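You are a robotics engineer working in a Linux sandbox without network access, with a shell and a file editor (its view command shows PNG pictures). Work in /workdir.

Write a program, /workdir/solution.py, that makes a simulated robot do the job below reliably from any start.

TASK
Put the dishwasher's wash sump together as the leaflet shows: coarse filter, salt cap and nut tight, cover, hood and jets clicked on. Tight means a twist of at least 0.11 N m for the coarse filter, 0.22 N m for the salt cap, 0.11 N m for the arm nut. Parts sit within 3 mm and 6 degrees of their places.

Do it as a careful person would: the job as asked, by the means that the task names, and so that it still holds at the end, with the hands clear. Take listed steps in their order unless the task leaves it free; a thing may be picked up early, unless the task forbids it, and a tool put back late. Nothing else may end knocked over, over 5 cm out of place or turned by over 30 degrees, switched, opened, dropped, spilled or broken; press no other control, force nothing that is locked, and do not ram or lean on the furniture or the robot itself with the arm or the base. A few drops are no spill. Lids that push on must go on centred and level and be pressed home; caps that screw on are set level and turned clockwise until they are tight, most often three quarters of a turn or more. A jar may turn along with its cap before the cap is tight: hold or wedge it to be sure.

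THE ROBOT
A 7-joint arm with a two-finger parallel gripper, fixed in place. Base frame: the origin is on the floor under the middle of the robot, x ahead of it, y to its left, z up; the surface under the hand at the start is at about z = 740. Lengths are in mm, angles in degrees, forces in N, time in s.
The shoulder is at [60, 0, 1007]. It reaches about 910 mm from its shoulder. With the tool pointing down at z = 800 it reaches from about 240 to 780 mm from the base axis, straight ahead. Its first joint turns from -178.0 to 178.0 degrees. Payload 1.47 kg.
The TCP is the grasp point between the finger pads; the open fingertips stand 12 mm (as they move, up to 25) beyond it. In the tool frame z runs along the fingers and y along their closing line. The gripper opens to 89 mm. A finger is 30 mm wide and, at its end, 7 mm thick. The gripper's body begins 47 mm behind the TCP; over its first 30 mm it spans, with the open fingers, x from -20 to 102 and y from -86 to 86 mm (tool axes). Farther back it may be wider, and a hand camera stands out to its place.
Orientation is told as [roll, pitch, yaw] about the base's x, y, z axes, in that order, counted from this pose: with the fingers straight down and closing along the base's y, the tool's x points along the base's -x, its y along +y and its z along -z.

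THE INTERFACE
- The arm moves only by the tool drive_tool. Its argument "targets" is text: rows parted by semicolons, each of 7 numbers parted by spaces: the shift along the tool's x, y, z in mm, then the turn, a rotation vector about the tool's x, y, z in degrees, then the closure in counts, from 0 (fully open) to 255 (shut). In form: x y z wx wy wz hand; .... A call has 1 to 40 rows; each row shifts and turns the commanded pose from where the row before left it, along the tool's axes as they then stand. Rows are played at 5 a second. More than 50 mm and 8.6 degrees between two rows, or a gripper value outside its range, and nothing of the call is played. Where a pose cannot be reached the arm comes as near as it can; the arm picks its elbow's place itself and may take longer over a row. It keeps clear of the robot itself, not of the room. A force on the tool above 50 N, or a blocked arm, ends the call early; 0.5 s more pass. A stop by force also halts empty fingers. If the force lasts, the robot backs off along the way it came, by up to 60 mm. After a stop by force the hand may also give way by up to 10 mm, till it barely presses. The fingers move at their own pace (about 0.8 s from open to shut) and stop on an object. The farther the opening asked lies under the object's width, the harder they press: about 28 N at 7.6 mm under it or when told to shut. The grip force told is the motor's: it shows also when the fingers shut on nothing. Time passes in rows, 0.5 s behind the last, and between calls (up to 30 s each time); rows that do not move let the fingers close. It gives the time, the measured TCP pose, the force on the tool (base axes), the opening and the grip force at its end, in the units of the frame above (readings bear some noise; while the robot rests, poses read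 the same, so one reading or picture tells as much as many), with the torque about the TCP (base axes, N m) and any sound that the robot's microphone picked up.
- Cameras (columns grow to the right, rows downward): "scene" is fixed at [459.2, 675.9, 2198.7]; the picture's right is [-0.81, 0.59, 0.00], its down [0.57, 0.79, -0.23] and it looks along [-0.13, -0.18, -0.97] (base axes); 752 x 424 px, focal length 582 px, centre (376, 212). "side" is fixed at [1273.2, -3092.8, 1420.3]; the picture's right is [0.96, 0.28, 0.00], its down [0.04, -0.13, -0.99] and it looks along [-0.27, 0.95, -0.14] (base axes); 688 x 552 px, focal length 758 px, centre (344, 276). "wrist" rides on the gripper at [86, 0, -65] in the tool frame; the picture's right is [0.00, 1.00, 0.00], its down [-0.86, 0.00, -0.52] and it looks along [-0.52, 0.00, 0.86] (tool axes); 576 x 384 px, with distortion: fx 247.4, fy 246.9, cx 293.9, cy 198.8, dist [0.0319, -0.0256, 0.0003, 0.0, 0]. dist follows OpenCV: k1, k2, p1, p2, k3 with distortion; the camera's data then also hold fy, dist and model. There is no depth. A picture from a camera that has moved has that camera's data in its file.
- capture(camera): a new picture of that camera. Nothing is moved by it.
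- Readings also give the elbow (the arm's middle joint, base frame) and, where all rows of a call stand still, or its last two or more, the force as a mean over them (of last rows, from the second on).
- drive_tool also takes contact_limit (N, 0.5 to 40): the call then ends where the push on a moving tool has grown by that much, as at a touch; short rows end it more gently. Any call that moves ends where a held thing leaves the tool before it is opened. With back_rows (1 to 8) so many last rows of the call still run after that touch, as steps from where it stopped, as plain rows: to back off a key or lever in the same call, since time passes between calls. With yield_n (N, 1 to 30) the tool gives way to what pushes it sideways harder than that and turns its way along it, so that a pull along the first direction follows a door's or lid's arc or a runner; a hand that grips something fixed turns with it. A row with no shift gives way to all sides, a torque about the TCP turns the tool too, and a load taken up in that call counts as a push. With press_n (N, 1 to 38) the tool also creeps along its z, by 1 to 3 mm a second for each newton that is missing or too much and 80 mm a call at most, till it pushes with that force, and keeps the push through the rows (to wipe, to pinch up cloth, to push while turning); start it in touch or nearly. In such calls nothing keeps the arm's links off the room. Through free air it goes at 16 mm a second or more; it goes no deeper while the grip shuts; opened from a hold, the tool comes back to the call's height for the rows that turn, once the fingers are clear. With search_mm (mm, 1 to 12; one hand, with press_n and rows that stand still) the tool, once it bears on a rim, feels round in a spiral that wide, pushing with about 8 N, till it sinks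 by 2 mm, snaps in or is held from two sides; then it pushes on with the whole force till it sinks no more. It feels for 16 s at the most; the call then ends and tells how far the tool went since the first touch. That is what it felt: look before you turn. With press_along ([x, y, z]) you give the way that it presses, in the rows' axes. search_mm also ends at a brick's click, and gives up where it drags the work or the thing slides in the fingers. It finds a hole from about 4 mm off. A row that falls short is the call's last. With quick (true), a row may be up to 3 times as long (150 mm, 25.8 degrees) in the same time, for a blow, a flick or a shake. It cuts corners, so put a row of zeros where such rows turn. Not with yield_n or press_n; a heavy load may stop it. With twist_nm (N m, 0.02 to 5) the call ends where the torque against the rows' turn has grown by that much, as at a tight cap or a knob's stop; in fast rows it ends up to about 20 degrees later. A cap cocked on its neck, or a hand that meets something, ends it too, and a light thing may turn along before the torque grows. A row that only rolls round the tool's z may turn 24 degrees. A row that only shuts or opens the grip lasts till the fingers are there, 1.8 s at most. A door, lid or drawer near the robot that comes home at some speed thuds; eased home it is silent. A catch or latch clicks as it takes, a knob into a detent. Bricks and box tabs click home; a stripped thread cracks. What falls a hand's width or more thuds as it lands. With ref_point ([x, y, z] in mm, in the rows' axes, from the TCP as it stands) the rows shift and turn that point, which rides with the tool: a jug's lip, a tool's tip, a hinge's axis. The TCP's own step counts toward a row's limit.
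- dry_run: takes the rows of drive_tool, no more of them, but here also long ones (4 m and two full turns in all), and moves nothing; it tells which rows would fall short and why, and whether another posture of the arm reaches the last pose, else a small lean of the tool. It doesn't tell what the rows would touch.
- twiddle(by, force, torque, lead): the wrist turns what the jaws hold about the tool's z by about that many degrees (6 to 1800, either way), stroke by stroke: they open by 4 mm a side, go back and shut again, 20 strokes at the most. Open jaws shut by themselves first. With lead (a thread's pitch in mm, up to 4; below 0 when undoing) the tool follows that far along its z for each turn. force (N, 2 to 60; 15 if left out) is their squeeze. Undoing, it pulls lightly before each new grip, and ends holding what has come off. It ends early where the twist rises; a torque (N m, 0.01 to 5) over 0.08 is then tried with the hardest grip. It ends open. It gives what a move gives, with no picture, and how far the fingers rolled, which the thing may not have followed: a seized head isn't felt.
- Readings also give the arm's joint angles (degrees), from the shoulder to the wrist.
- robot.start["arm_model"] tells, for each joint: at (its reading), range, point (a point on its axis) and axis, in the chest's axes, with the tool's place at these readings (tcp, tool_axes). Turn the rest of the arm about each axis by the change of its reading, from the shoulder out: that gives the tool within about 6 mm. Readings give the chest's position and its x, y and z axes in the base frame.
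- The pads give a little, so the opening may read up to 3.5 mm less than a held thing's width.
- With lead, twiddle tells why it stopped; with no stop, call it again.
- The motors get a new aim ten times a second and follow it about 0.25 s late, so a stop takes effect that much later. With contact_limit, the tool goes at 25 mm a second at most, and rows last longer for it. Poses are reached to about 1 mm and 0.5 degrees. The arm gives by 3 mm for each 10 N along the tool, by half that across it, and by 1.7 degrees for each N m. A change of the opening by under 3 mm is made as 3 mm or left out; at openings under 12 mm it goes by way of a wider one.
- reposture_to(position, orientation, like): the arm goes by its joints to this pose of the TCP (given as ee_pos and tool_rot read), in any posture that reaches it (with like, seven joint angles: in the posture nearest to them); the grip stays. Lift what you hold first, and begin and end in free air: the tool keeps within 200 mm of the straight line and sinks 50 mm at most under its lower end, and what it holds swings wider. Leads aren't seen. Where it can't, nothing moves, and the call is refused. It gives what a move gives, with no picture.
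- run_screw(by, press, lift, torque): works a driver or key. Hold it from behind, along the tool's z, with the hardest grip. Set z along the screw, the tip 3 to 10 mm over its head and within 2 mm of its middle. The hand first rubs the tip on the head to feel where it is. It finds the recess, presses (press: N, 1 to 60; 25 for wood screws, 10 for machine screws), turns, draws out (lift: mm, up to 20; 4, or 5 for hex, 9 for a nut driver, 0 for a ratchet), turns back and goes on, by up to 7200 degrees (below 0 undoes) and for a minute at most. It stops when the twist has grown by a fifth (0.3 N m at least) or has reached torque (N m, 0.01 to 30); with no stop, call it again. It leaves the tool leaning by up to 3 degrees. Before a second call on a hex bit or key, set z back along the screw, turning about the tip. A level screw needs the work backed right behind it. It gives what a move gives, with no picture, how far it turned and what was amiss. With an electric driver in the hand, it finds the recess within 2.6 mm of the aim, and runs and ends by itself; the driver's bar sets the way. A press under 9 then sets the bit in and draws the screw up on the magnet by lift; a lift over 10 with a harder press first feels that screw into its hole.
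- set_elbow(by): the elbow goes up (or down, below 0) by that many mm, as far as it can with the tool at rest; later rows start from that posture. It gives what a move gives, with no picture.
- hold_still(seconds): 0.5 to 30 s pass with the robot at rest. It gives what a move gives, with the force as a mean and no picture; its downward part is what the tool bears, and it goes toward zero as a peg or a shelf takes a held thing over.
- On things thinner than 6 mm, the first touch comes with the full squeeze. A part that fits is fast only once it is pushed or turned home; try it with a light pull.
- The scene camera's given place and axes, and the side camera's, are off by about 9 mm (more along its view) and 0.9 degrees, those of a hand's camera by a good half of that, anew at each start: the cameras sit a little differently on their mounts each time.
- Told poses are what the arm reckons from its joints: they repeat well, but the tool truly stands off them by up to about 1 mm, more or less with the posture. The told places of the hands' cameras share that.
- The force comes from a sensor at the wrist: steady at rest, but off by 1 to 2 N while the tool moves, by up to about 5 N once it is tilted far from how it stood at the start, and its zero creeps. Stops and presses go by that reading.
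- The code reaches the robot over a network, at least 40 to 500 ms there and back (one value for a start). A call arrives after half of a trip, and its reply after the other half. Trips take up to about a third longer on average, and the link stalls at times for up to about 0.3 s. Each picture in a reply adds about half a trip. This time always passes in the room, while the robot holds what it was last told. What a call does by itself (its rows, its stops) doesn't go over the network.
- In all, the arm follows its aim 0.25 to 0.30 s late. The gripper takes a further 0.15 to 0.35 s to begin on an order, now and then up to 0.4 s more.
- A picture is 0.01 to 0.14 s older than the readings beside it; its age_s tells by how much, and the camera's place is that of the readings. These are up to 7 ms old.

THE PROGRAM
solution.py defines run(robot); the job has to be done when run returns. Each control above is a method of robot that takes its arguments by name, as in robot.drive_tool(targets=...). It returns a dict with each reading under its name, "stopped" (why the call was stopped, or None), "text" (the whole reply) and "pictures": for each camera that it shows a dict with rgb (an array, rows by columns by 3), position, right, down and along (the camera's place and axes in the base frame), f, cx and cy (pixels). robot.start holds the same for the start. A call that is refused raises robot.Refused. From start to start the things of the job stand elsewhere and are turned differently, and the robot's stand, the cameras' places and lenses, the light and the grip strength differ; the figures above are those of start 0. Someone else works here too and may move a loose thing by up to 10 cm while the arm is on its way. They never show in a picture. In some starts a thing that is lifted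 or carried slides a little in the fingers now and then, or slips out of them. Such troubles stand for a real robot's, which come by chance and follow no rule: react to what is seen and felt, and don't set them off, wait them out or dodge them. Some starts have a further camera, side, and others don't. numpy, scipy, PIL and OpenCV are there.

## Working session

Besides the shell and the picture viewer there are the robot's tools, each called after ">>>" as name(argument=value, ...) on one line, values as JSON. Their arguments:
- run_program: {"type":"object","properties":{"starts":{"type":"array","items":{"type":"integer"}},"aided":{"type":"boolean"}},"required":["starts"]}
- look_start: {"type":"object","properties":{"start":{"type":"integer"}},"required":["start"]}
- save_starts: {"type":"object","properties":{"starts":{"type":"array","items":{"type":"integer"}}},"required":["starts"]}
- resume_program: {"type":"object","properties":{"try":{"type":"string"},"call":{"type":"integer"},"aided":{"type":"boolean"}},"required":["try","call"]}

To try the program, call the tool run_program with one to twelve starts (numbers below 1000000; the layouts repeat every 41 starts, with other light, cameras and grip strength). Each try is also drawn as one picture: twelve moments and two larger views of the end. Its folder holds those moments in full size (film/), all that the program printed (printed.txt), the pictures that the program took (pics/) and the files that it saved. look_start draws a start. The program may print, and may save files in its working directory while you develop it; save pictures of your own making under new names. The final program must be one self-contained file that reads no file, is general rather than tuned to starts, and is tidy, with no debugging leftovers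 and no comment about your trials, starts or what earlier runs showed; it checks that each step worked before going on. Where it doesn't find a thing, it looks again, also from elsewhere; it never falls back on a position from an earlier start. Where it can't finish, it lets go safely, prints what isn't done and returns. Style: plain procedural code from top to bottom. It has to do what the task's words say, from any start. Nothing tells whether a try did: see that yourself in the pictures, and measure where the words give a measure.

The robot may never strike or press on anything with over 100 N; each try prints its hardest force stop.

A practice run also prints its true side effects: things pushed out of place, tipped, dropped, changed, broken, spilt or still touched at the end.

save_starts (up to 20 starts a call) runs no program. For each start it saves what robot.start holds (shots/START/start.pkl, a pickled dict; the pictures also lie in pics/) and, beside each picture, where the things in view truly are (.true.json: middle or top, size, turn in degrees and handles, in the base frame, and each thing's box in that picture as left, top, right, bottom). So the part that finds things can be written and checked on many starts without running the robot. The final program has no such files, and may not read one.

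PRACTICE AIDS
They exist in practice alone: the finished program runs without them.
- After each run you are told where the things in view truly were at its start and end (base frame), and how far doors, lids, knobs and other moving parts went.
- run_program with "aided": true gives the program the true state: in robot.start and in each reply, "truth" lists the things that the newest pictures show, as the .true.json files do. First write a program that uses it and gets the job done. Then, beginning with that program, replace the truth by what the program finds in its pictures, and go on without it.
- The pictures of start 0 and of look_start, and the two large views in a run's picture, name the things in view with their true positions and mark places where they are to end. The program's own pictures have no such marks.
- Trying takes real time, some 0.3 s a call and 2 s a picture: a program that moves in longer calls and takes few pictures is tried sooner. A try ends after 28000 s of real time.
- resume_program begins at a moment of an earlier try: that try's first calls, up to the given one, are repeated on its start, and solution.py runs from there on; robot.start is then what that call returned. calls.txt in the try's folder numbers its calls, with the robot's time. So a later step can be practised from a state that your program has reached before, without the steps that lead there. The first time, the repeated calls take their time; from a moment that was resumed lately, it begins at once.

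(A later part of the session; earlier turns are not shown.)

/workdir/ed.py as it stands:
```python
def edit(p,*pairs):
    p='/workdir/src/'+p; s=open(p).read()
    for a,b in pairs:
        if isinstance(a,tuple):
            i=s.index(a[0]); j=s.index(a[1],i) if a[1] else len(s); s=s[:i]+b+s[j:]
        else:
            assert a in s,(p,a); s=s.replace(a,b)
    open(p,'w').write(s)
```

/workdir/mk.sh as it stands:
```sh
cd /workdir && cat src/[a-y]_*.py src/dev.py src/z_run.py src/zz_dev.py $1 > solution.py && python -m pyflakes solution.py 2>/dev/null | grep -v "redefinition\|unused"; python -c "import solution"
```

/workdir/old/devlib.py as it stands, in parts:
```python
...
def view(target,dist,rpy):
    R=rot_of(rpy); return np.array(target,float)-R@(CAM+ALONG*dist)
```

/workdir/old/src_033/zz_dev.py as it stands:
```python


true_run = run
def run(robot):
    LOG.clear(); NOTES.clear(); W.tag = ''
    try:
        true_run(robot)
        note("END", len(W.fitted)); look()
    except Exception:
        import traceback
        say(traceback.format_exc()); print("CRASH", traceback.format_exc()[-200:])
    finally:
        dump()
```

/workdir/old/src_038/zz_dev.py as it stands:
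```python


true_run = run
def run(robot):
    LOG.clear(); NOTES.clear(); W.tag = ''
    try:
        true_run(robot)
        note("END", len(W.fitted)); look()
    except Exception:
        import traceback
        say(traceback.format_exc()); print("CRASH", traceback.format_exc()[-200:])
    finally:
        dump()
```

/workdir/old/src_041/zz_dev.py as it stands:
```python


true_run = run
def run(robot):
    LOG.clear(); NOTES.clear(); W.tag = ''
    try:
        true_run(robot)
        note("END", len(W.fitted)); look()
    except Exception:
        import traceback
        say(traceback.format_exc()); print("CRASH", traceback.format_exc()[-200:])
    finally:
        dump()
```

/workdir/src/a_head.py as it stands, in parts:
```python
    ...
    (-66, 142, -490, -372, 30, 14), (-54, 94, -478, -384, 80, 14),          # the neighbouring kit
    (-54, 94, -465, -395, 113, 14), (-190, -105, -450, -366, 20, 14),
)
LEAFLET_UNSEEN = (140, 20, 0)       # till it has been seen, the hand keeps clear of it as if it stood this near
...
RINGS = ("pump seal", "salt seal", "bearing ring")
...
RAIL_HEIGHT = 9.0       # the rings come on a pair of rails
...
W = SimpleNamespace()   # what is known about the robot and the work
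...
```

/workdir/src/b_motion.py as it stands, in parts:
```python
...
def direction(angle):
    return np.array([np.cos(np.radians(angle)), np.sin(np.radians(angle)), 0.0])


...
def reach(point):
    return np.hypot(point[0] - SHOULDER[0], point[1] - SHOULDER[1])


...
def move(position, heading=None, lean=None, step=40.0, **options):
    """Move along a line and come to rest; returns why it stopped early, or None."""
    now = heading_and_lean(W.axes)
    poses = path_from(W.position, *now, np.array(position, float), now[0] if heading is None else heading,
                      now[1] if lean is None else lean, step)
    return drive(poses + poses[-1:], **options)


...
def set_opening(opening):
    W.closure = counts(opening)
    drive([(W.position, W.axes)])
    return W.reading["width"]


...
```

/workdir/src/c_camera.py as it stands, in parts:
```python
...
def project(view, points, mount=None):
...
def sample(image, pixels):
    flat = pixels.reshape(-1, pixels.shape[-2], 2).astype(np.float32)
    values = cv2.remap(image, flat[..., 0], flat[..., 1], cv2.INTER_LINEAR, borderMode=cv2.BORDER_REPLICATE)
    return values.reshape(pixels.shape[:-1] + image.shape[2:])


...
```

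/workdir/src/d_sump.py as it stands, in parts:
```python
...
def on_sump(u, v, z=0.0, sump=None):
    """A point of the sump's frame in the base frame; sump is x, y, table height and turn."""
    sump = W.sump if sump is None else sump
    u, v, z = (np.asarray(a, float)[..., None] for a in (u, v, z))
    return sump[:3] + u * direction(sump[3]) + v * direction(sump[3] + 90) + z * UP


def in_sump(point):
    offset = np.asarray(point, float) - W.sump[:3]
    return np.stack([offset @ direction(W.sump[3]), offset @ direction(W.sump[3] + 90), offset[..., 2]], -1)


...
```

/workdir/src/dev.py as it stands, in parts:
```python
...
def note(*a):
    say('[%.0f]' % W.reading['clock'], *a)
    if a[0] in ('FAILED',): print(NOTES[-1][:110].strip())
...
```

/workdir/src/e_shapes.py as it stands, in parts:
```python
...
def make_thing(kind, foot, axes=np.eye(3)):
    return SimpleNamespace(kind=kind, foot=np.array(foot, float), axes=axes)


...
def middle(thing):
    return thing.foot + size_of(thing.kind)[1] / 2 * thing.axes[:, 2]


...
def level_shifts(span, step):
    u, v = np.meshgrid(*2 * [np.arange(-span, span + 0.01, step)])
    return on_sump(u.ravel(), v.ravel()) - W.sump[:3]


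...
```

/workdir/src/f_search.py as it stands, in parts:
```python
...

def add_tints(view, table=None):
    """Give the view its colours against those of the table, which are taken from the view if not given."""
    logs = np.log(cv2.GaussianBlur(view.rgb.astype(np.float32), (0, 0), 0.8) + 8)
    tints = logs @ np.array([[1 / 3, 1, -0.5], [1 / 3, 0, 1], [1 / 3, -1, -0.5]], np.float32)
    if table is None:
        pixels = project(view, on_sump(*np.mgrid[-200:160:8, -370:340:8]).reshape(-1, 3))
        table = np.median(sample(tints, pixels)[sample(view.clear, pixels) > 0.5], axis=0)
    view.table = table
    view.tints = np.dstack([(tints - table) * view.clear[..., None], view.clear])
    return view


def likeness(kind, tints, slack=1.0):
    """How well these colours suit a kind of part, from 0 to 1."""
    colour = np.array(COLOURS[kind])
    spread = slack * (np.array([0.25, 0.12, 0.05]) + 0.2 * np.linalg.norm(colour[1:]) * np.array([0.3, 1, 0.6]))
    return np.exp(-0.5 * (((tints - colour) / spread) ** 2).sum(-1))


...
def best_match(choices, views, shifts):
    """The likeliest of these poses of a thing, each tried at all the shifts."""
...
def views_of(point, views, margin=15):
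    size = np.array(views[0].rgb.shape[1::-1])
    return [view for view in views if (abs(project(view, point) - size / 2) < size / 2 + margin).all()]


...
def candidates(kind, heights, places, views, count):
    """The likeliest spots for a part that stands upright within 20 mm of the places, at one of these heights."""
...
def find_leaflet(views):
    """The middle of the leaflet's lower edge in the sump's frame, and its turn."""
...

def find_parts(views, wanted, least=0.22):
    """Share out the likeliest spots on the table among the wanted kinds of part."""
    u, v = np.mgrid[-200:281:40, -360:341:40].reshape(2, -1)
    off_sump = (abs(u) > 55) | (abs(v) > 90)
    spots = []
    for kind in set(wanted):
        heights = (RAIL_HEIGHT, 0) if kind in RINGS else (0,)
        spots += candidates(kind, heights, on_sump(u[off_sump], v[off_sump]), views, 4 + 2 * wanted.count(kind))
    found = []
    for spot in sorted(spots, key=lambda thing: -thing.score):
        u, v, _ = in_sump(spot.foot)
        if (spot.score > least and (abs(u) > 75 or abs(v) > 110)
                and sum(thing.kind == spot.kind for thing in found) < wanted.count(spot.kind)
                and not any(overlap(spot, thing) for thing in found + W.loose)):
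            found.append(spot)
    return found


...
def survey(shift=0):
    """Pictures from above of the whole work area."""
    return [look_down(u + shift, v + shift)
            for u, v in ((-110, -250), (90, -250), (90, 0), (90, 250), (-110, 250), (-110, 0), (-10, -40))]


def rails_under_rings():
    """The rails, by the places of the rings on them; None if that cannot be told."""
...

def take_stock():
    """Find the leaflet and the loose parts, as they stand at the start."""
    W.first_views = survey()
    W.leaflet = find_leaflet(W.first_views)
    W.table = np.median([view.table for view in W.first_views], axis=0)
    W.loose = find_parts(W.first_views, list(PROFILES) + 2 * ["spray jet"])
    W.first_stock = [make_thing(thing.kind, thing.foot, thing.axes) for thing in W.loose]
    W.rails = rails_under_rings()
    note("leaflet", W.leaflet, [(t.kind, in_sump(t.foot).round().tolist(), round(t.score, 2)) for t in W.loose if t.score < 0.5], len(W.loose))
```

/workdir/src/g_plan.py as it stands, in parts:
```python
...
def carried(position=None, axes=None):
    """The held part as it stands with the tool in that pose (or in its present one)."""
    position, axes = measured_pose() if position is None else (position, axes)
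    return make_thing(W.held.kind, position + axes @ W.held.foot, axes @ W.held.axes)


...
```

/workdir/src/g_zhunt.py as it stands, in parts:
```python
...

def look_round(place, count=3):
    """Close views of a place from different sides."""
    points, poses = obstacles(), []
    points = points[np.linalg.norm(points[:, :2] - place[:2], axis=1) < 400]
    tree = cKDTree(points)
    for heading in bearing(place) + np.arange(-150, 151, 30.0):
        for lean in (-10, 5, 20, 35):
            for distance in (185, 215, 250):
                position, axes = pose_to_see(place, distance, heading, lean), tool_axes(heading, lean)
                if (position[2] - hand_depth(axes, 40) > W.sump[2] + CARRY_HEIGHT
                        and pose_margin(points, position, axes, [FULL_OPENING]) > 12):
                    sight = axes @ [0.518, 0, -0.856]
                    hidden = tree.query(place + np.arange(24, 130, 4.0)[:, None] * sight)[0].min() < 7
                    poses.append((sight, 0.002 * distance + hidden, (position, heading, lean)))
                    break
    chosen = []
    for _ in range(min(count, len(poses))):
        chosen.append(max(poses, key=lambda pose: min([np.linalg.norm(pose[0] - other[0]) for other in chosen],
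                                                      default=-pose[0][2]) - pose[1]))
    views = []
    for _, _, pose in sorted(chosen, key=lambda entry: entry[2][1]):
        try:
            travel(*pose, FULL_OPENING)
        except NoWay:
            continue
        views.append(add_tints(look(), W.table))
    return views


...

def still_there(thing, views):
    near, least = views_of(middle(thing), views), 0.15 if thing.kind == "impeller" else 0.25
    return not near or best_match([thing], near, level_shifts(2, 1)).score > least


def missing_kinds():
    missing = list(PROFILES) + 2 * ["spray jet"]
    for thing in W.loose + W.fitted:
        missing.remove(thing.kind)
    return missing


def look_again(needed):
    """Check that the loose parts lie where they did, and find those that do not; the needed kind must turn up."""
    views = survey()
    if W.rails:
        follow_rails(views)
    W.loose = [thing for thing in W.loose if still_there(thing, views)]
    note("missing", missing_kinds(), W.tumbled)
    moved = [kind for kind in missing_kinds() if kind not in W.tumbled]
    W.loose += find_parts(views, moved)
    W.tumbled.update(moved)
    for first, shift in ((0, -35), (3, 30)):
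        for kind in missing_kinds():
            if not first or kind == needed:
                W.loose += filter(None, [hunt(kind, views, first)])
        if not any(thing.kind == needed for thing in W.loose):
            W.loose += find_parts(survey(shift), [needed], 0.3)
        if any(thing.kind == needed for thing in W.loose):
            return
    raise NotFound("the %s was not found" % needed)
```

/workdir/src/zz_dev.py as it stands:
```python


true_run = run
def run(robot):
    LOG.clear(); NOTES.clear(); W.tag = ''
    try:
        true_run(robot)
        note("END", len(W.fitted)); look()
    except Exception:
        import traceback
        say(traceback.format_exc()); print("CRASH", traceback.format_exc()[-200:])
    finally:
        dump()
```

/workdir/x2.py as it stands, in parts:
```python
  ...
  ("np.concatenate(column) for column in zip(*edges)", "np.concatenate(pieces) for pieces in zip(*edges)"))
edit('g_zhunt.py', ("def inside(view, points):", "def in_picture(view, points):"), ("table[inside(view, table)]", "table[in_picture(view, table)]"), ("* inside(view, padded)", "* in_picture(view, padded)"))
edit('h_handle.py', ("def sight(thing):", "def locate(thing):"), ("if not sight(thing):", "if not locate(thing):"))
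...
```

View /workdir/m.png

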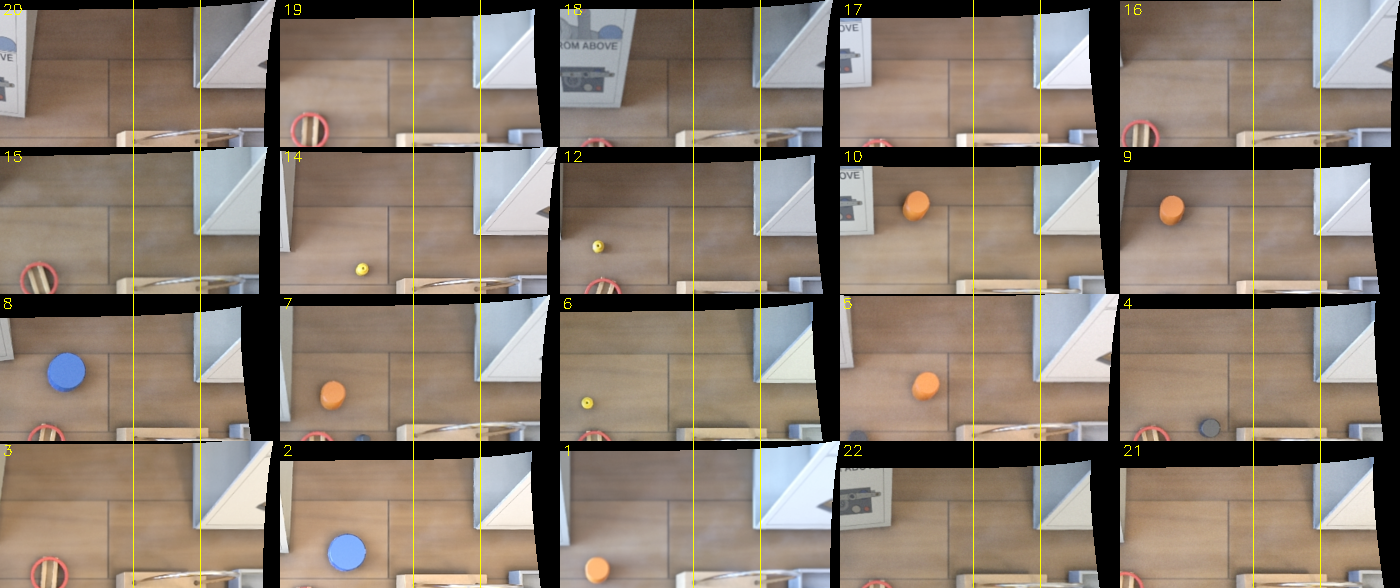

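```bash
cd /workdir; python - <<'E'
from ed import edit
edit('a_head.py',
('''    (-54, 94, -465, -395, 113, 14), (-190, -105, -450, -366, 20, 14),
''','''    (-54, 94, -465, -395, 113, 14), (-190, -105, -450, -366, 20, 14), (205, 405, -548, -488, 265, 20),
'''))
edit('f_search.py',
(('def add_tints','def likeness'),'''def add_tints(view, table=None, area=None):
    """Give the view its colours against the table's; if not given, they are taken from that area, or the work area."""
    logs = np.log(cv2.GaussianBlur(view.rgb.astype(np.float32), (0, 0), 0.8) + 8)
    tints = logs @ np.array([[1 / 3, 1, -0.5], [1 / 3, 0, 1], [1 / 3, -1, -0.5]], np.float32)
    if table is None:
        pixels = project(view, on_sump(*np.mgrid[-200:160:8, -370:340:8].reshape(2, -1)) if area is None else area)
        table = np.median(sample(tints, pixels)[sample(view.clear, pixels) > 0.5], axis=0)
    view.table = table
    view.tints = np.dstack([(tints - table) * view.clear[..., None], view.clear])
    return view


'''),
(('def find_parts','    found = []\n    for spot in sorted(spots'),'''def find_parts(views, wanted, least=0.22, places=None):
    """Share out the likeliest spots near these places, or on the work area, among the wanted kinds of part."""
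    if places is None:
        u, v = np.mgrid[-200:281:40, -360:341:40].reshape(2, -1)
        places = on_sump(u, v)[(abs(u) > 55) | (abs(v) > 90)]
    spots = []
    for kind in set(wanted):
        heights = (RAIL_HEIGHT, 0) if kind in RINGS else (0,)
        spots += candidates(kind, heights, places, views, 4 + 2 * wanted.count(kind))
'''),
(('def take_stock',None),''))
edit('g_zhunt.py',
(('def still_there','def missing_kinds'),'''def still_there(thing, views):
    """False where the views take in a part's place and do not show the part."""
    if not views_of(middle(thing), views, -25):
        return True
    least = 0.15 if thing.kind == "impeller" else 0.25
    return best_match([thing], views_of(middle(thing), views), level_shifts(2, 1)).score > least


'''),
('def look_again(needed):','''def search_back():
    """Look for missing parts in the shade at the back of the table, on either side of the leaflet."""
    u, v, turn = W.leaflet
    places = on_sump(*np.mgrid[280:401:40, -400:341:40].reshape(2, -1))
    places = places[reach(places.T) < 900]
    aside = (places - on_sump(u, v)) @ direction(W.sump[3] + turn + 90)
    for area in places[aside < -215], places[aside > 215]:
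        if len(area) > 2 and missing_kinds():
            views = [add_tints(view, area=area) for view in look_round(area.mean(0), 2, (280, 250, 220))]
            W.loose += find_parts(views, missing_kinds(), 0.35, area) if views else []
            note("back", in_sump(area.mean(0)).round(), len(views), missing_kinds(), [(t.kind, in_sump(t.foot).round().tolist(), round(t.score, 2)) for t in W.loose if in_sump(t.foot)[0] > 250])


def take_stock():
    """Find the leaflet and the loose parts, as they stand at the start."""
    W.first_views = survey()
    W.leaflet = find_leaflet(W.first_views)
    W.table = np.median([view.table for view in W.first_views], axis=0)
    W.loose = find_parts(W.first_views, missing_kinds())
    W.rails = rails_under_rings()
    search_back()
    W.first_stock = [make_thing(thing.kind, thing.foot, thing.axes) for thing in W.loose]
    note("leaflet", W.leaflet, [(t.kind, in_sump(t.foot).round().tolist(), round(t.score, 2)) for t in W.loose if t.score < 0.5], len(W.loose))


def look_again(needed):'''),
('def look_round(place, count=3):\n    """Close views of a place from different sides."""','def look_round(place, count=3, distances=(185, 215, 250)):\n    """Views of a place from different sides, each from the first of these distances that leaves room."""'),
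('for distance in (185, 215, 250):','for distance in distances:'),
('''        if any(thing.kind == needed for thing in W.loose):
            return
''','''        if not any(thing.kind == needed for thing in W.loose):
            search_back()
        if any(thing.kind == needed for thing in W.loose):
            return
'''))
E
tail -5 src/f_search.py; sed -n '/^def look_again/,$p' src/g_zhunt.py
```

```text
            best, found = scores.max(), make_thing("rails", rails.foot + shifts[scores.argmax()], rails.axes)
    note('rails', in_sump(found.foot).round(1), round(azimuth(found.axes[:, 0]) - W.sump[3], 1), round(best, 2))
    W.rails = found


def look_again(needed):
    """Check that the loose parts lie where they did, and find those that do not; the needed kind must turn up."""
    views = survey()
    if W.rails:
        follow_rails(views)
    W.loose = [thing for thing in W.loose if still_there(thing, views)]
    note("missing", missing_kinds(), W.tumbled)
    moved = [kind for kind in missing_kinds() if kind not in W.tumbled]
    W.loose += find_parts(views, moved)
    W.tumbled.update(moved)
    for first, shift in ((0, -35), (3, 30)):
        for kind in missing_kinds():
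            if not first or kind == needed:
                W.loose += filter(None, [hunt(kind, views, first)])
        if not any(thing.kind == needed for thing in W.loose):
            W.loose += find_parts(survey(shift), [needed], 0.3)
        if not any(thing.kind == needed for thing in W.loose):
            search_back()
        if any(thing.kind == needed for thing in W.loose):
            return
    raise NotFound("the %s was not found" % needed)
```

```bash
cd /workdir; cat > e41.py <<'E'

true_back = search_back
def search_back():
    far = "salt cap" in missing_kinds()
    kept = W.loose
    if not far: W.loose = [t for t in W.loose if in_sump(t.foot)[0] < 200 and t.kind not in ("salt cap", "arm nut", "impeller", "check valve")]
    true_back()
    if not far: W.loose = kept
    W.far = far
true_carry = carry_out
def carry_out(*step):
    if W.far: true_carry(*step)
STEPS = STEPS[9:10]
E
sh mk.sh e41.py
```

```text
(no output)
```

>>> run_program(starts=[35,76,3,6,10,21,22,24])

```text
start 35: the program ran to its end; ended at 284 s after 159 calls; force stops 0; side effects: none; picture: runs/043_start35/film.png
truly, at the start (base frame, mm): fine filter middle [227.0, 640.0, 763.0], turned -8.0 degrees; filter plate middle [45.0, 525.0, 749.0], turned -118.0 degrees; pump impeller middle [77.0, 688.0, 757.0], turned -110.0 degrees; pump seal middle [568.0, 363.0, 751.0], turned -45.0 degrees; check valve middle [344.0, 179.0, 756.0], turned -52.0 degrees; salt seal middle [508.0, 303.0, 751.0], turned -45.0 degrees; bearing ring middle [455.0, 250.0, 751.0], turned -45.0 degrees; spray arm middle [217.0, 349.0, 752.0], turned -53.0 degrees; coarse filter middle [480.0, 473.0, 764.0], turned -44.0 degrees; pump cover middle [143.0, 733.0,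 753.0], turned 166.0 degrees; valve hood middle [526.0, 227.0, 754.0], turned 138.0 degrees; salt cap middle [693.0, 550.0, 750.0], turned -163.0 degrees; arm nut middle [613.0, 315.0, 749.0], turned 153.0 degrees; spray jet middle [519.0, 415.0, 748.0], turned 103.0 degrees; spray jet middle [392.0, 334.0, 748.0], turned -149.0 degrees; spray jet middle [430.0, 533.0, 748.0], turned -151.0 degrees
truly, at the end (base frame, mm): fine filter middle [227.0, 640.0, 763.0], turned -8.0 degrees; filter plate middle [45.0, 525.0, 749.0], turned -118.0 degrees; pump impeller middle [77.0, 688.0, 757.0], turned -110.0 degrees; pump seal middle [568.0, 363.0, 751.0], turned -45.0 degrees; salt seal middle [508.0, 303.0, 751.0], turned -45.0 degrees; bearing ring middle [455.0, 250.0, 751.0], turned -45.0 degrees; spray arm middle [217.0, 349.0, 752.0], turned -53.0 degrees; coarse filter middle [480.0, 473.0, 764.0], turned -44.0 degrees; pump cover middle [143.0, 733.0, 753.0], turned 166.0 degrees; valve hood middle [526.0, 227.0, 754.0], turned 138.0 degrees; salt cap middle [394.0, 442.0, 780.0], turned 136.0 degrees; arm nut middle [613.0, 315.0, 749.0], turned 153.0 degrees; spray jet middle [519.0, 415.0, 748.0], turned 103.0 degrees; spray jet middle [392.0, 334.0, 748.0], turned -149.0 degrees; spray jet middle [430.0, 533.0, 748.0], turned -151.0 degrees; ring rest middle [511.0, 306.0, 744.0], turned -45.0 degrees
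The salt cap is tight: 0.57 N m after 719 degrees.
The sump is put together.

start 76: the program ran to its end; ended at 285 s after 155 calls; force stops 0; side effects: none; picture: runs/043_start76/film.png
truly, at the start (base frame, mm): fine filter middle [227.0, 640.0, 763.0], turned -8.0 degrees; filter plate middle [45.0, 525.0, 749.0], turned -118.0 degrees; pump impeller middle [77.0, 688.0, 757.0], turned -110.0 degrees; pump seal middle [568.0, 363.0, 751.0], turned -45.0 degrees; check valve middle [344.0, 179.0, 756.0], turned -52.0 degrees; salt seal middle [508.0, 303.0, 751.0], turned -45.0 degrees; bearing ring middle [455.0, 250.0, 751.0], turned -45.0 degrees; spray arm middle [217.0, 349.0, 752.0], turned -53.0 degrees; coarse filter middle [480.0, 473.0, 764.0], turned -44.0 degrees; pump cover middle [143.0, 733.0, 753.0], turned 166.0 degrees; valve hood middle [526.0, 227.0, 754.0], turned 138.0 degrees; salt cap middle [693.0, 550.0, 750.0], turned -163.0 degrees; arm nut middle [613.0, 315.0, 749.0], turned 153.0 degrees; spray jet middle [519.0, 415.0, 748.0], turned 103.0 degrees; spray jet middle [392.0, 333.0, 748.0], turned -149.0 degrees; spray jet middle [430.0, 533.0, 748.0], turned -151.0 degrees
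truly, at the end (base frame, mm): fine filter middle [227.0, 640.0, 763.0], turned -8.0 degrees; filter plate middle [45.0, 525.0, 749.0], turned -118.0 degrees; pump impeller middle [77.0, 688.0, 757.0], turned -110.0 degrees; pump seal middle [568.0, 363.0, 751.0], turned -45.0 degrees; check valve middle [344.0, 179.0, 756.0], turned -52.0 degrees; salt seal middle [508.0, 303.0, 751.0], turned -45.0 degrees; bearing ring middle [455.0, 250.0, 751.0], turned -45.0 degrees; spray arm middle [217.0, 349.0, 752.0], turned -53.0 degrees; coarse filter middle [480.0, 473.0, 764.0], turned -44.0 degrees; pump cover middle [143.0, 733.0, 753.0], turned 166.0 degrees; valve hood middle [526.0, 227.0, 754.0], turned 138.0 degrees; salt cap middle [394.0, 442.0, 780.0], turned 136.0 degrees; arm nut middle [613.0, 315.0, 749.0], turned 153.0 degrees; spray jet middle [519.0, 415.0, 748.0], turned 103.0 degrees; spray jet middle [392.0, 333.0, 748.0], turned -149.0 degrees; spray jet middle [430.0, 533.0, 748.0], turned -151.0 degrees
The salt cap is tight: 0.36 N m after 719 degrees.
The sump is put together.

start 3: the program ran to its end; ended at 170 s after 81 calls; force stops 0; side effects: none; picture: runs/043_start3/film.png
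truly, at the start (base frame, mm): fine filter middle [505.0, 311.0, 763.0], turned -55.0 degrees; filter plate middle [326.0, 304.0, 749.0], turned -65.0 degrees; pump impeller middle [432.0, 370.0, 757.0], turned -79.0 degrees; pump seal middle [590.0, -213.0, 751.0], turned -95.0 degrees; check valve middle [270.0, -271.0, 756.0], turned -31.0 degrees; salt seal middle [506.0, -206.0, 751.0], turned -95.0 degrees; bearing ring middle [431.0, -200.0, 751.0], turned -95.0 degrees; spray arm middle [286.0, 47.0, 752.0], turned -88.0 degrees; coarse filter middle [565.0, 226.0, 764.0], turned -146.0 degrees; pump cover middle [624.0, 340.0, 753.0], turned 133.0 degrees; valve hood middle [370.0, -147.0, 754.0], turned -148.0 degrees; salt cap middle [573.0, -87.0, 750.0], turned -105.0 degrees; arm nut middle [449.0, -271.0, 749.0], turned 22.0 degrees; spray jet middle [338.0, 9.0, 748.0], turned 106.0 degrees; spray jet middle [265.0, -150.0, 748.0], turned -167.0 degrees; spray jet middle [403.0, -89.0, 748.0], turned -168.0 degrees
truly, at the end (base frame, mm): fine filter middle [505.0, 311.0, 763.0], turned -55.0 degrees; filter plate middle [326.0, 304.0, 749.0], turned -65.0 degrees; pump impeller middle [432.0, 370.0, 757.0], turned -79.0 degrees; pump seal middle [590.0, -213.0, 751.0], turned -95.0 degrees; salt seal middle [506.0, -206.0, 751.0], turned -95.0 degrees; bearing ring middle [431.0, -200.0, 751.0], turned -95.0 degrees; spray arm middle [286.0, 47.0, 752.0], turned -88.0 degrees; coarse filter middle [565.0, 226.0, 764.0], turned -146.0 degrees; pump cover middle [624.0, 340.0, 753.0], turned 133.0 degrees; valve hood middle [370.0, -147.0, 754.0], turned -148.0 degrees; salt cap middle [573.0, -87.0, 750.0], turned -105.0 degrees; arm nut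 middle [449.0, -271.0, 749.0], turned 22.0 degrees; spray jet middle [338.0, 9.0, 748.0], turned 106.0 degrees; spray jet middle [265.0, -150.0, 748.0], turned -167.0 degrees; spray jet middle [403.0, -89.0, 748.0], turned -168.0 degrees; sump leaflet middle [760.0, 65.0, 873.0], turned -97.0 degrees
The sump is put together.

start 6: the program ran to its end; ended at 132 s after 57 calls; force stops 0; side effects: none; picture: runs/043_start6/film.png
truly, at the start (base frame, mm): fine filter middle [251.0, 764.0, 763.0], turned -24.0 degrees; filter plate middle [147.0, 511.0, 749.0], turned -42.0 degrees; pump impeller middle [60.0, 562.0, 757.0], turned -52.0 degrees; pump seal middle [639.0, 368.0, 751.0], turned -43.0 degrees; check valve middle [526.0, 453.0, 756.0], turned 122.0 degrees; salt seal middle [581.0, 306.0, 751.0], turned -43.0 degrees; bearing ring middle [530.0, 251.0, 751.0], turned -43.0 degrees; spray arm middle [312.0, 374.0, 752.0], turned -43.0 degrees; coarse filter middle [329.0, 657.0, 764.0], turned 111.0 degrees; pump cover middle [208.0, 631.0, 753.0], turned 18.0 degrees; valve hood middle [560.0, 208.0, 754.0], turned 23.0 degrees; salt cap middle [451.0, 564.0, 750.0], turned -112.0 degrees; arm nut middle [400.0, 197.0, 749.0], turned 124.0 degrees; spray jet middle [472.0, 278.0, 748.0], turned 176.0 degrees; spray jet middle [685.0, 327.0, 748.0], turned 171.0 degrees; spray jet middle [679.0, 423.0, 748.0], turned 71.0 degrees
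truly, at the end (base frame, mm): fine filter middle [251.0, 764.0, 763.0], turned -24.0 degrees; filter plate middle [147.0, 511.0, 749.0], turned -42.0 degrees; pump impeller middle [60.0, 562.0, 757.0], turned -52.0 degrees; pump seal middle [639.0, 368.0, 751.0], turned -43.0 degrees; check valve middle [526.0, 453.0, 756.0], turned 122.0 degrees; salt seal middle [581.0, 306.0, 751.0], turned -43.0 degrees; bearing ring middle [530.0, 251.0, 751.0], turned -43.0 degrees; spray arm middle [312.0, 374.0, 752.0], turned -43.0 degrees; coarse filter middle [329.0, 657.0, 764.0], turned 111.0 degrees; pump cover middle [208.0, 631.0, 753.0], turned 18.0 degrees; valve hood middle [560.0, 208.0, 754.0], turned 23.0 degrees; salt cap middle [451.0, 564.0, 750.0], turned -112.0 degrees; arm nut middle [400.0, 197.0, 749.0], turned 124.0 degrees; spray jet middle [472.0, 278.0, 748.0], turned 176.0 degrees; spray jet middle [685.0, 327.0, 748.0], turned 171.0 degrees; spray jet middle [679.0, 423.0, 748.0], turned 71.0 degrees
The sump is put together.

start 10: the program ran to its end; ended at 135 s after 60 calls; force stops 0; side effects: none; picture: runs/043_start10/film.png
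truly, at the start (base frame, mm): fine filter middle [311.0, 670.0, 763.0], turned 37.0 degrees; filter plate middle [128.0, 529.0, 749.0], turned -46.0 degrees; pump impeller middle [68.0, 592.0, 757.0], turned 63.0 degrees; pump seal middle [575.0, 359.0, 751.0], turned -31.0 degrees; check valve middle [547.0, 445.0, 756.0], turned 147.0 degrees; salt seal middle [530.0, 286.0, 751.0], turned -31.0 degrees; bearing ring middle [491.0, 222.0, 751.0], turned -31.0 degrees; spray arm middle [297.0, 383.0, 752.0], turned -50.0 degrees; coarse filter middle [227.0, 630.0, 764.0], turned -167.0 degrees; pump cover middle [169.0, 694.0, 753.0], turned -57.0 degrees; valve hood middle [777.0, 423.0, 754.0], turned 66.0 degrees; salt cap middle [610.0, 256.0, 750.0], turned -134.0 degrees; arm nut middle [555.0, 183.0, 749.0], turned -88.0 degrees; spray jet middle [471.0, 142.0, 748.0], turned 38.0 degrees; spray jet middle [428.0, 201.0, 748.0], turned -103.0 degrees; spray jet middle [384.0, 224.0, 748.0], turned -78.0 degrees
truly, at the end (base frame, mm): fine filter middle [311.0, 670.0, 763.0], turned 37.0 degrees; filter plate middle [128.0, 529.0, 749.0], turned -46.0 degrees; pump impeller middle [68.0, 592.0, 757.0], turned 63.0 degrees; pump seal middle [575.0, 359.0, 751.0], turned -31.0 degrees; check valve middle [547.0, 445.0, 756.0], turned 147.0 degrees; salt seal middle [530.0, 286.0, 751.0], turned -31.0 degrees; bearing ring middle [491.0, 222.0, 751.0], turned -31.0 degrees; spray arm middle [297.0, 383.0, 752.0], turned -50.0 degrees; coarse filter middle [227.0, 630.0, 764.0], turned -167.0 degrees; pump cover middle [169.0, 694.0, 753.0], turned -57.0 degrees; valve hood middle [777.0, 423.0, 754.0], turned 66.0 degrees; salt cap middle [610.0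, 256.0, 750.0], turned -134.0 degrees; arm nut middle [555.0, 183.0, 749.0], turned -88.0 degrees; spray jet middle [471.0, 142.0, 748.0], turned 38.0 degrees; spray jet middle [428.0, 201.0, 748.0], turned -103.0 degrees; spray jet middle [384.0, 224.0, 748.0], turned -78.0 degrees
The sump is put together.

start 21: the program ran to its end; ended at 129 s after 61 calls; force stops 0; side effects: none; picture: runs/043_start21/film.png
truly, at the start (base frame, mm): fine filter middle [173.0, 531.0, 763.0], turned 65.0 degrees; filter plate middle [49.0, 484.0, 749.0], turned 92.0 degrees; pump impeller middle [204.0, 432.0, 757.0], turned -28.0 degrees; pump seal middle [579.0, 298.0, 751.0], turned -49.0 degrees; check valve middle [487.0, 32.0, 756.0], turned -28.0 degrees; salt seal middle [515.0, 242.0, 751.0], turned -49.0 degrees; bearing ring middle [458.0, 193.0, 751.0], turned -49.0 degrees; spray arm middle [243.0, 287.0, 752.0], turned -41.0 degrees; coarse filter middle [345.0, 551.0, 764.0], turned 161.0 degrees; pump cover middle [331.0, 743.0, 753.0], turned 14.0 degrees; valve hood middle [486.0, 118.0, 754.0], turned 144.0 degrees; salt cap middle [538.0, 362.0, 750.0], turned -147.0 degrees; arm nut middle [407.0, 95.0, 749.0], turned -79.0 degrees; spray jet middle [347.0, 126.0, 748.0], turned 102.0 degrees; spray jet middle [425.0, 144.0, 748.0], turned -143.0 degrees; spray jet middle [376.0, 154.0, 748.0], turned 43.0 degrees
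truly, at the end (base frame, mm): fine filter middle [173.0, 531.0, 763.0], turned 65.0 degrees; filter plate middle [49.0, 484.0, 749.0], turned 92.0 degrees; pump impeller middle [204.0, 432.0, 757.0], turned -28.0 degrees; pump seal middle [579.0, 298.0, 751.0], turned -49.0 degrees; check valve middle [487.0, 32.0, 756.0], turned -28.0 degrees; salt seal middle [515.0, 242.0, 751.0], turned -49.0 degrees; bearing ring middle [458.0, 193.0, 751.0], turned -49.0 degrees; spray arm middle [243.0, 287.0, 752.0], turned -41.0 degrees; coarse filter middle [345.0, 551.0, 764.0], turned 161.0 degrees; pump cover middle [331.0, 743.0, 753.0], turned 14.0 degrees; valve hood middle [486.0, 118.0, 754.0], turned 144.0 degrees; salt cap middle [538.0, 362.0, 750.0], turned -147.0 degrees; spray jet middle [347.0, 126.0, 748.0], turned 102.0 degrees; spray jet middle [376.0, 154.0, 748.0], turned 43.0 degrees; ring rest middle [519.0, 245.0, 744.0], turned -49.0 degrees; sump leaflet middle [552.0, 568.0, 873.0], turned -46.0 degrees
The sump is put together.

start 22: the program ran to its end; ended at 132 s after 58 calls; force stops 0; side effects: none; picture: runs/043_start22/film.png
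truly, at the start (base frame, mm): fine filter middle [326.0, 785.0, 763.0], turned 120.0 degrees; filter plate middle [72.0, 553.0, 749.0], turned -38.0 degrees; pump impeller middle [134.0, 666.0, 757.0], turned -37.0 degrees; pump seal middle [568.0, 363.0, 751.0], turned -45.0 degrees; check valve middle [431.0, 336.0, 756.0], turned -128.0 degrees; salt seal middle [508.0, 303.0, 751.0], turned -45.0 degrees; bearing ring middle [455.0, 250.0, 751.0], turned -45.0 degrees; spray arm middle [241.0, 354.0, 752.0], turned -40.0 degrees; coarse filter middle [211.0, 577.0, 764.0], turned 60.0 degrees; pump cover middle [282.0, 646.0, 753.0], turned -93.0 degrees; valve hood middle [591.0, 281.0, 754.0], turned 83.0 degrees; salt cap middle [482.0, 474.0, 750.0], turned 16.0 degrees; arm nut middle [414.0, 151.0, 749.0], turned 129.0 degrees; spray jet middle [403.0, 252.0, 748.0], turned 133.0 degrees; spray jet middle [369.0, 235.0, 748.0], turned 83.0 degrees; spray jet middle [512.0, 213.0, 748.0], turned -30.0 degrees
truly, at the end (base frame, mm): fine filter middle [326.0, 785.0, 763.0], turned 120.0 degrees; filter plate middle [72.0, 553.0, 749.0], turned -38.0 degrees; pump impeller middle [134.0, 666.0, 757.0], turned -37.0 degrees; pump seal middle [568.0, 363.0, 751.0], turned -45.0 degrees; check valve middle [431.0, 336.0, 756.0], turned -128.0 degrees; salt seal middle [508.0, 303.0, 751.0], turned -45.0 degrees; bearing ring middle [455.0, 250.0, 751.0], turned -45.0 degrees; spray arm middle [241.0, 354.0, 752.0], turned -40.0 degrees; coarse filter middle [211.0, 577.0, 764.0], turned 60.0 degrees; pump cover middle [282.0, 646.0, 753.0], turned -93.0 degrees; valve hood middle [591.0, 281.0, 754.0], turned 83.0 degrees; salt cap middle [482.0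, 474.0, 750.0], turned 16.0 degrees; arm nut middle [414.0, 151.0, 749.0], turned 129.0 degrees; spray jet middle [512.0, 213.0, 748.0], turned -30.0 degrees; ring rest middle [511.0, 306.0, 744.0], turned -45.0 degrees; sump leaflet middle [559.0, 633.0, 873.0], turned -40.0 degrees
The sump is put together.

start 24: the program ran to its end; ended at 149 s after 63 calls; force stops 0; side effects: none; picture: runs/043_start24/film.png
truly, at the start (base frame, mm): fine filter middle [564.0, 405.0, 763.0], turned 137.0 degrees; filter plate middle [345.0, 487.0, 749.0], turned -5.0 degrees; pump impeller middle [690.0, 503.0, 757.0], turned 31.0 degrees; pump seal middle [561.0, 6.0, 751.0], turned -105.0 degrees; check valve middle [297.0, 198.0, 756.0], turned 174.0 degrees; salt seal middle [479.0, 28.0, 751.0], turned -105.0 degrees; bearing ring middle [407.0, 48.0, 751.0], turned -105.0 degrees; spray arm middle [345.0, 270.0, 752.0], turned -90.0 degrees; coarse filter middle [570.0, 491.0, 764.0], turned 125.0 degrees; pump cover middle [468.0, 416.0, 753.0], turned -29.0 degrees; valve hood middle [462.0, -88.0, 754.0], turned 24.0 degrees; salt cap middle [630.0, 215.0, 750.0], turned -66.0 degrees; arm nut middle [712.0, -112.0, 749.0], turned 172.0 degrees; spray jet middle [324.0, -66.0, 748.0], turned 87.0 degrees; spray jet middle [629.0, -107.0, 748.0], turned -19.0 degrees; spray jet middle [644.0, 96.0, 748.0], turned 33.0 degrees
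truly, at the end (base frame, mm): fine filter middle [564.0, 405.0, 763.0], turned 137.0 degrees; filter plate middle [345.0, 487.0, 749.0], turned -5.0 degrees; pump impeller middle [690.0, 503.0, 757.0], turned 31.0 degrees; pump seal middle [561.0, 6.0, 751.0], turned -105.0 degrees; check valve middle [297.0, 198.0, 756.0], turned 174.0 degrees; salt seal middle [479.0, 28.0, 751.0], turned -105.0 degrees; bearing ring middle [407.0, 48.0, 751.0], turned -105.0 degrees; spray arm middle [345.0, 270.0, 752.0], turned -90.0 degrees; coarse filter middle [570.0, 491.0, 764.0], turned 125.0 degrees; pump cover middle [468.0, 416.0, 753.0], turned -29.0 degrees; valve hood middle [462.0, -88.0, 754.0], turned 24.0 degrees; salt cap middle [630.0, 215.0, 750.0], turned -66.0 degrees; arm nut middle [712.0, -112.0, 749.0], turned 172.0 degrees; spray jet middle [324.0, -66.0, 748.0], turned 87.0 degrees; spray jet middle [629.0, -107.0, 748.0], turned -19.0 degrees; spray jet middle [644.0, 96.0, 748.0], turned 33.0 degrees
The sump is put together.
```

```bash
cd /workdir; for s in 35 76; do echo == $s; cut -c1-260 runs/043_start$s/notes.txt | grep -v "sump"; done; for s in 3 6 10 21 22 24; do echo == $s; grep -v "sump\|leaflet" runs/043_start$s/notes.txt | cut -c1-260; done
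```

```text
== 35
[124] back [ 318. -274.    0.] 2 [] [('salt cap', [325.0, -213.0, 0.0], 0.84)]
[124] leaflet (202.5, 95.0, -9.0) [('impeller', [-11.0, 322.0, 0.0], 0.31)] 16
[124] pick salt cap [ 325. -213.    0.] tilt 0 heading 16 lean 38 cost 8 width 52
[126] sight salt cap 0.83 
[135] set aside salt cap [-33. 224.  32.] heading 8 lean 38 of 38
[135] NARROW WAY 10 True False
[163] pick salt cap [-25. 225.   0.] tilt 0 heading 8 lean 0 cost 0 width 52
[168] sight salt cap 0.72 
[184] in hand 0.47 -> 0.51 False [ 0.  -0.   0.5] tilt 0 51.6  
[192] inserted to 36.2 of 36.8 [-0.7  0.2 -0.4]
|83 F1,2 T0.01 |166 F1,2 T0.03 |249 F1,2 T0.04 |332 F1,2 T0.05 |415 F1,3 T0.05 |498 F2,5 T0.03 |581 F1,2 T0.03 |664 F2,3 T0.03 [261] STOP stopped in row 8: the torque grew by the amount asked; the commanded p 52.0 [395.5, 441.2, 796.8] [-0.4, 1.2, 0.1]
|706 F1,0 T-0.21 0.25 0.26 0.29 0.30 0.32 0.31 0.28 0.31 0.57 [279] SITS salt cap score 0.70 against 0.57 
[283] END 1
== 76
[124] back [ 318. -274.    0.] 2 [] [('salt cap', [325.0, -212.0, 0.0], 0.86)]
[124] leaflet (200.0, 95.0, -9.0) [('spray jet', [106.0, -184.0, 0.0], 0.47), ('check valve', [-184.0, -227.0, 0.0], 0.42), ('impeller', [-12.0, 323.0, 0.0], 0.3)] 16
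[124] pick salt cap [ 325. -212.    0.] tilt 0 heading 16 lean 38 cost 8 width 52
[126] sight salt cap 0.83 
[136] set aside salt cap [-33. 224.  33.] heading 8 lean 38 of 38
[136] NARROW WAY 10 True False
[166] pick salt cap [-26. 225.   0.] tilt 0 heading 8 lean 0 cost 0 width 52
[170] sight salt cap 0.76 
[186] in hand 0.44 -> 0.44 False [0. 0. 0.] tilt 0 51.6  
[191] inserted to 36.1 of 36.8 [0.2 0.  0.2]
|83 F1,0 T0.06 |166 F1,3 T0.00 |249 F0,2 T-0.01 |332 F1,2 T0.04 |415 F1,2 T0.01 |498 F0,3 T0.03 |581 F1,3 T0.03 |664 F1,3 T0.04 [261] STOP stopped in row 8: the torque grew by the amount asked; the commanded p 52.0 [393.3, 441.6, 796.1] [-0.5, 0.9, 0.7]
|707 F1,1 T-0.24 0.17 0.27 0.29 0.29 0.30 0.29 0.28 0.36 [278] SITS salt cap score 0.74 against 0.57 
[284] END 1
== 3
[74] REFUSED
[136] NARROW WAY 10 True False
[148] back [ 340. -320.    0.] 2 ['check valve', 'impeller', 'salt cap', 'arm nut'] []
[148] NARROW WAY 10 True False
[165] back [340. 280.   0.] 1 ['check valve', 'impeller', 'salt cap', 'arm nut'] []
[170] END 0
== 6
[126] back [ 295. -258.    0.] 1 ['check valve', 'impeller', 'salt cap', 'arm nut'] []
[131] END 0
== 10
[130] back [ 288. -328.    0.] 1 ['check valve', 'impeller', 'valve hood', 'salt cap', 'arm nut'] []
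[134] END 0
== 21
[124] back [ 329. -313.   -0.] 1 ['check valve', 'impeller', 'pump cover', 'salt cap', 'arm nut'] []
[124] back [315. 275.  -0.] 0 ['check valve', 'impeller', 'pump cover', 'salt cap', 'arm nut'] []
[129] END 0
== 22
[124] back [ 316. -335.    0.] 1 ['fine filter', 'check valve', 'impeller', 'salt cap', 'arm nut'] []
[124] back [280. 200.   0.] 0 ['fine filter', 'check valve', 'impeller', 'salt cap', 'arm nut'] []
[132] END 0
== 24
[126] NARROW WAY 10 True False
[139] back [ 340. -320.   -0.] 2 ['check valve', 'impeller', 'salt cap', 'arm nut'] []
[139] back [290. 270.   0.] 0 ['check valve', 'impeller', 'salt cap', 'arm nut'] []
[148] END 0
```

```bash
cd /workdir; cat > e42.py <<'E'

true_hover = hover_over
def hover_over(foot, heading, rim):
    view = true_hover(foot, heading, rim)
    if not hasattr(W, "dropped_for") or W.dropped_for is not W.robot.start["joint angles"]:
        W.dropped_for = W.robot.start["joint angles"]
        rng = np.random.default_rng(int(abs(sum(W.dropped_for)) * 10) + 5)
        move(W.position + [0, 0, 25])
        move(W.position + [*rng.uniform(-22, 22, 2), 0], lean=rng.uniform(20, 55))
        note("DROPPED", in_sump(middle(carried())).round())
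        held, W.held = W.held, None
        set_opening(W.grip_width + 14); W.held = held
        set_opening(0)
    return view
STEPS = STEPS[:1]
E
sh mk.sh e42.py
```

```text
(no output)
```

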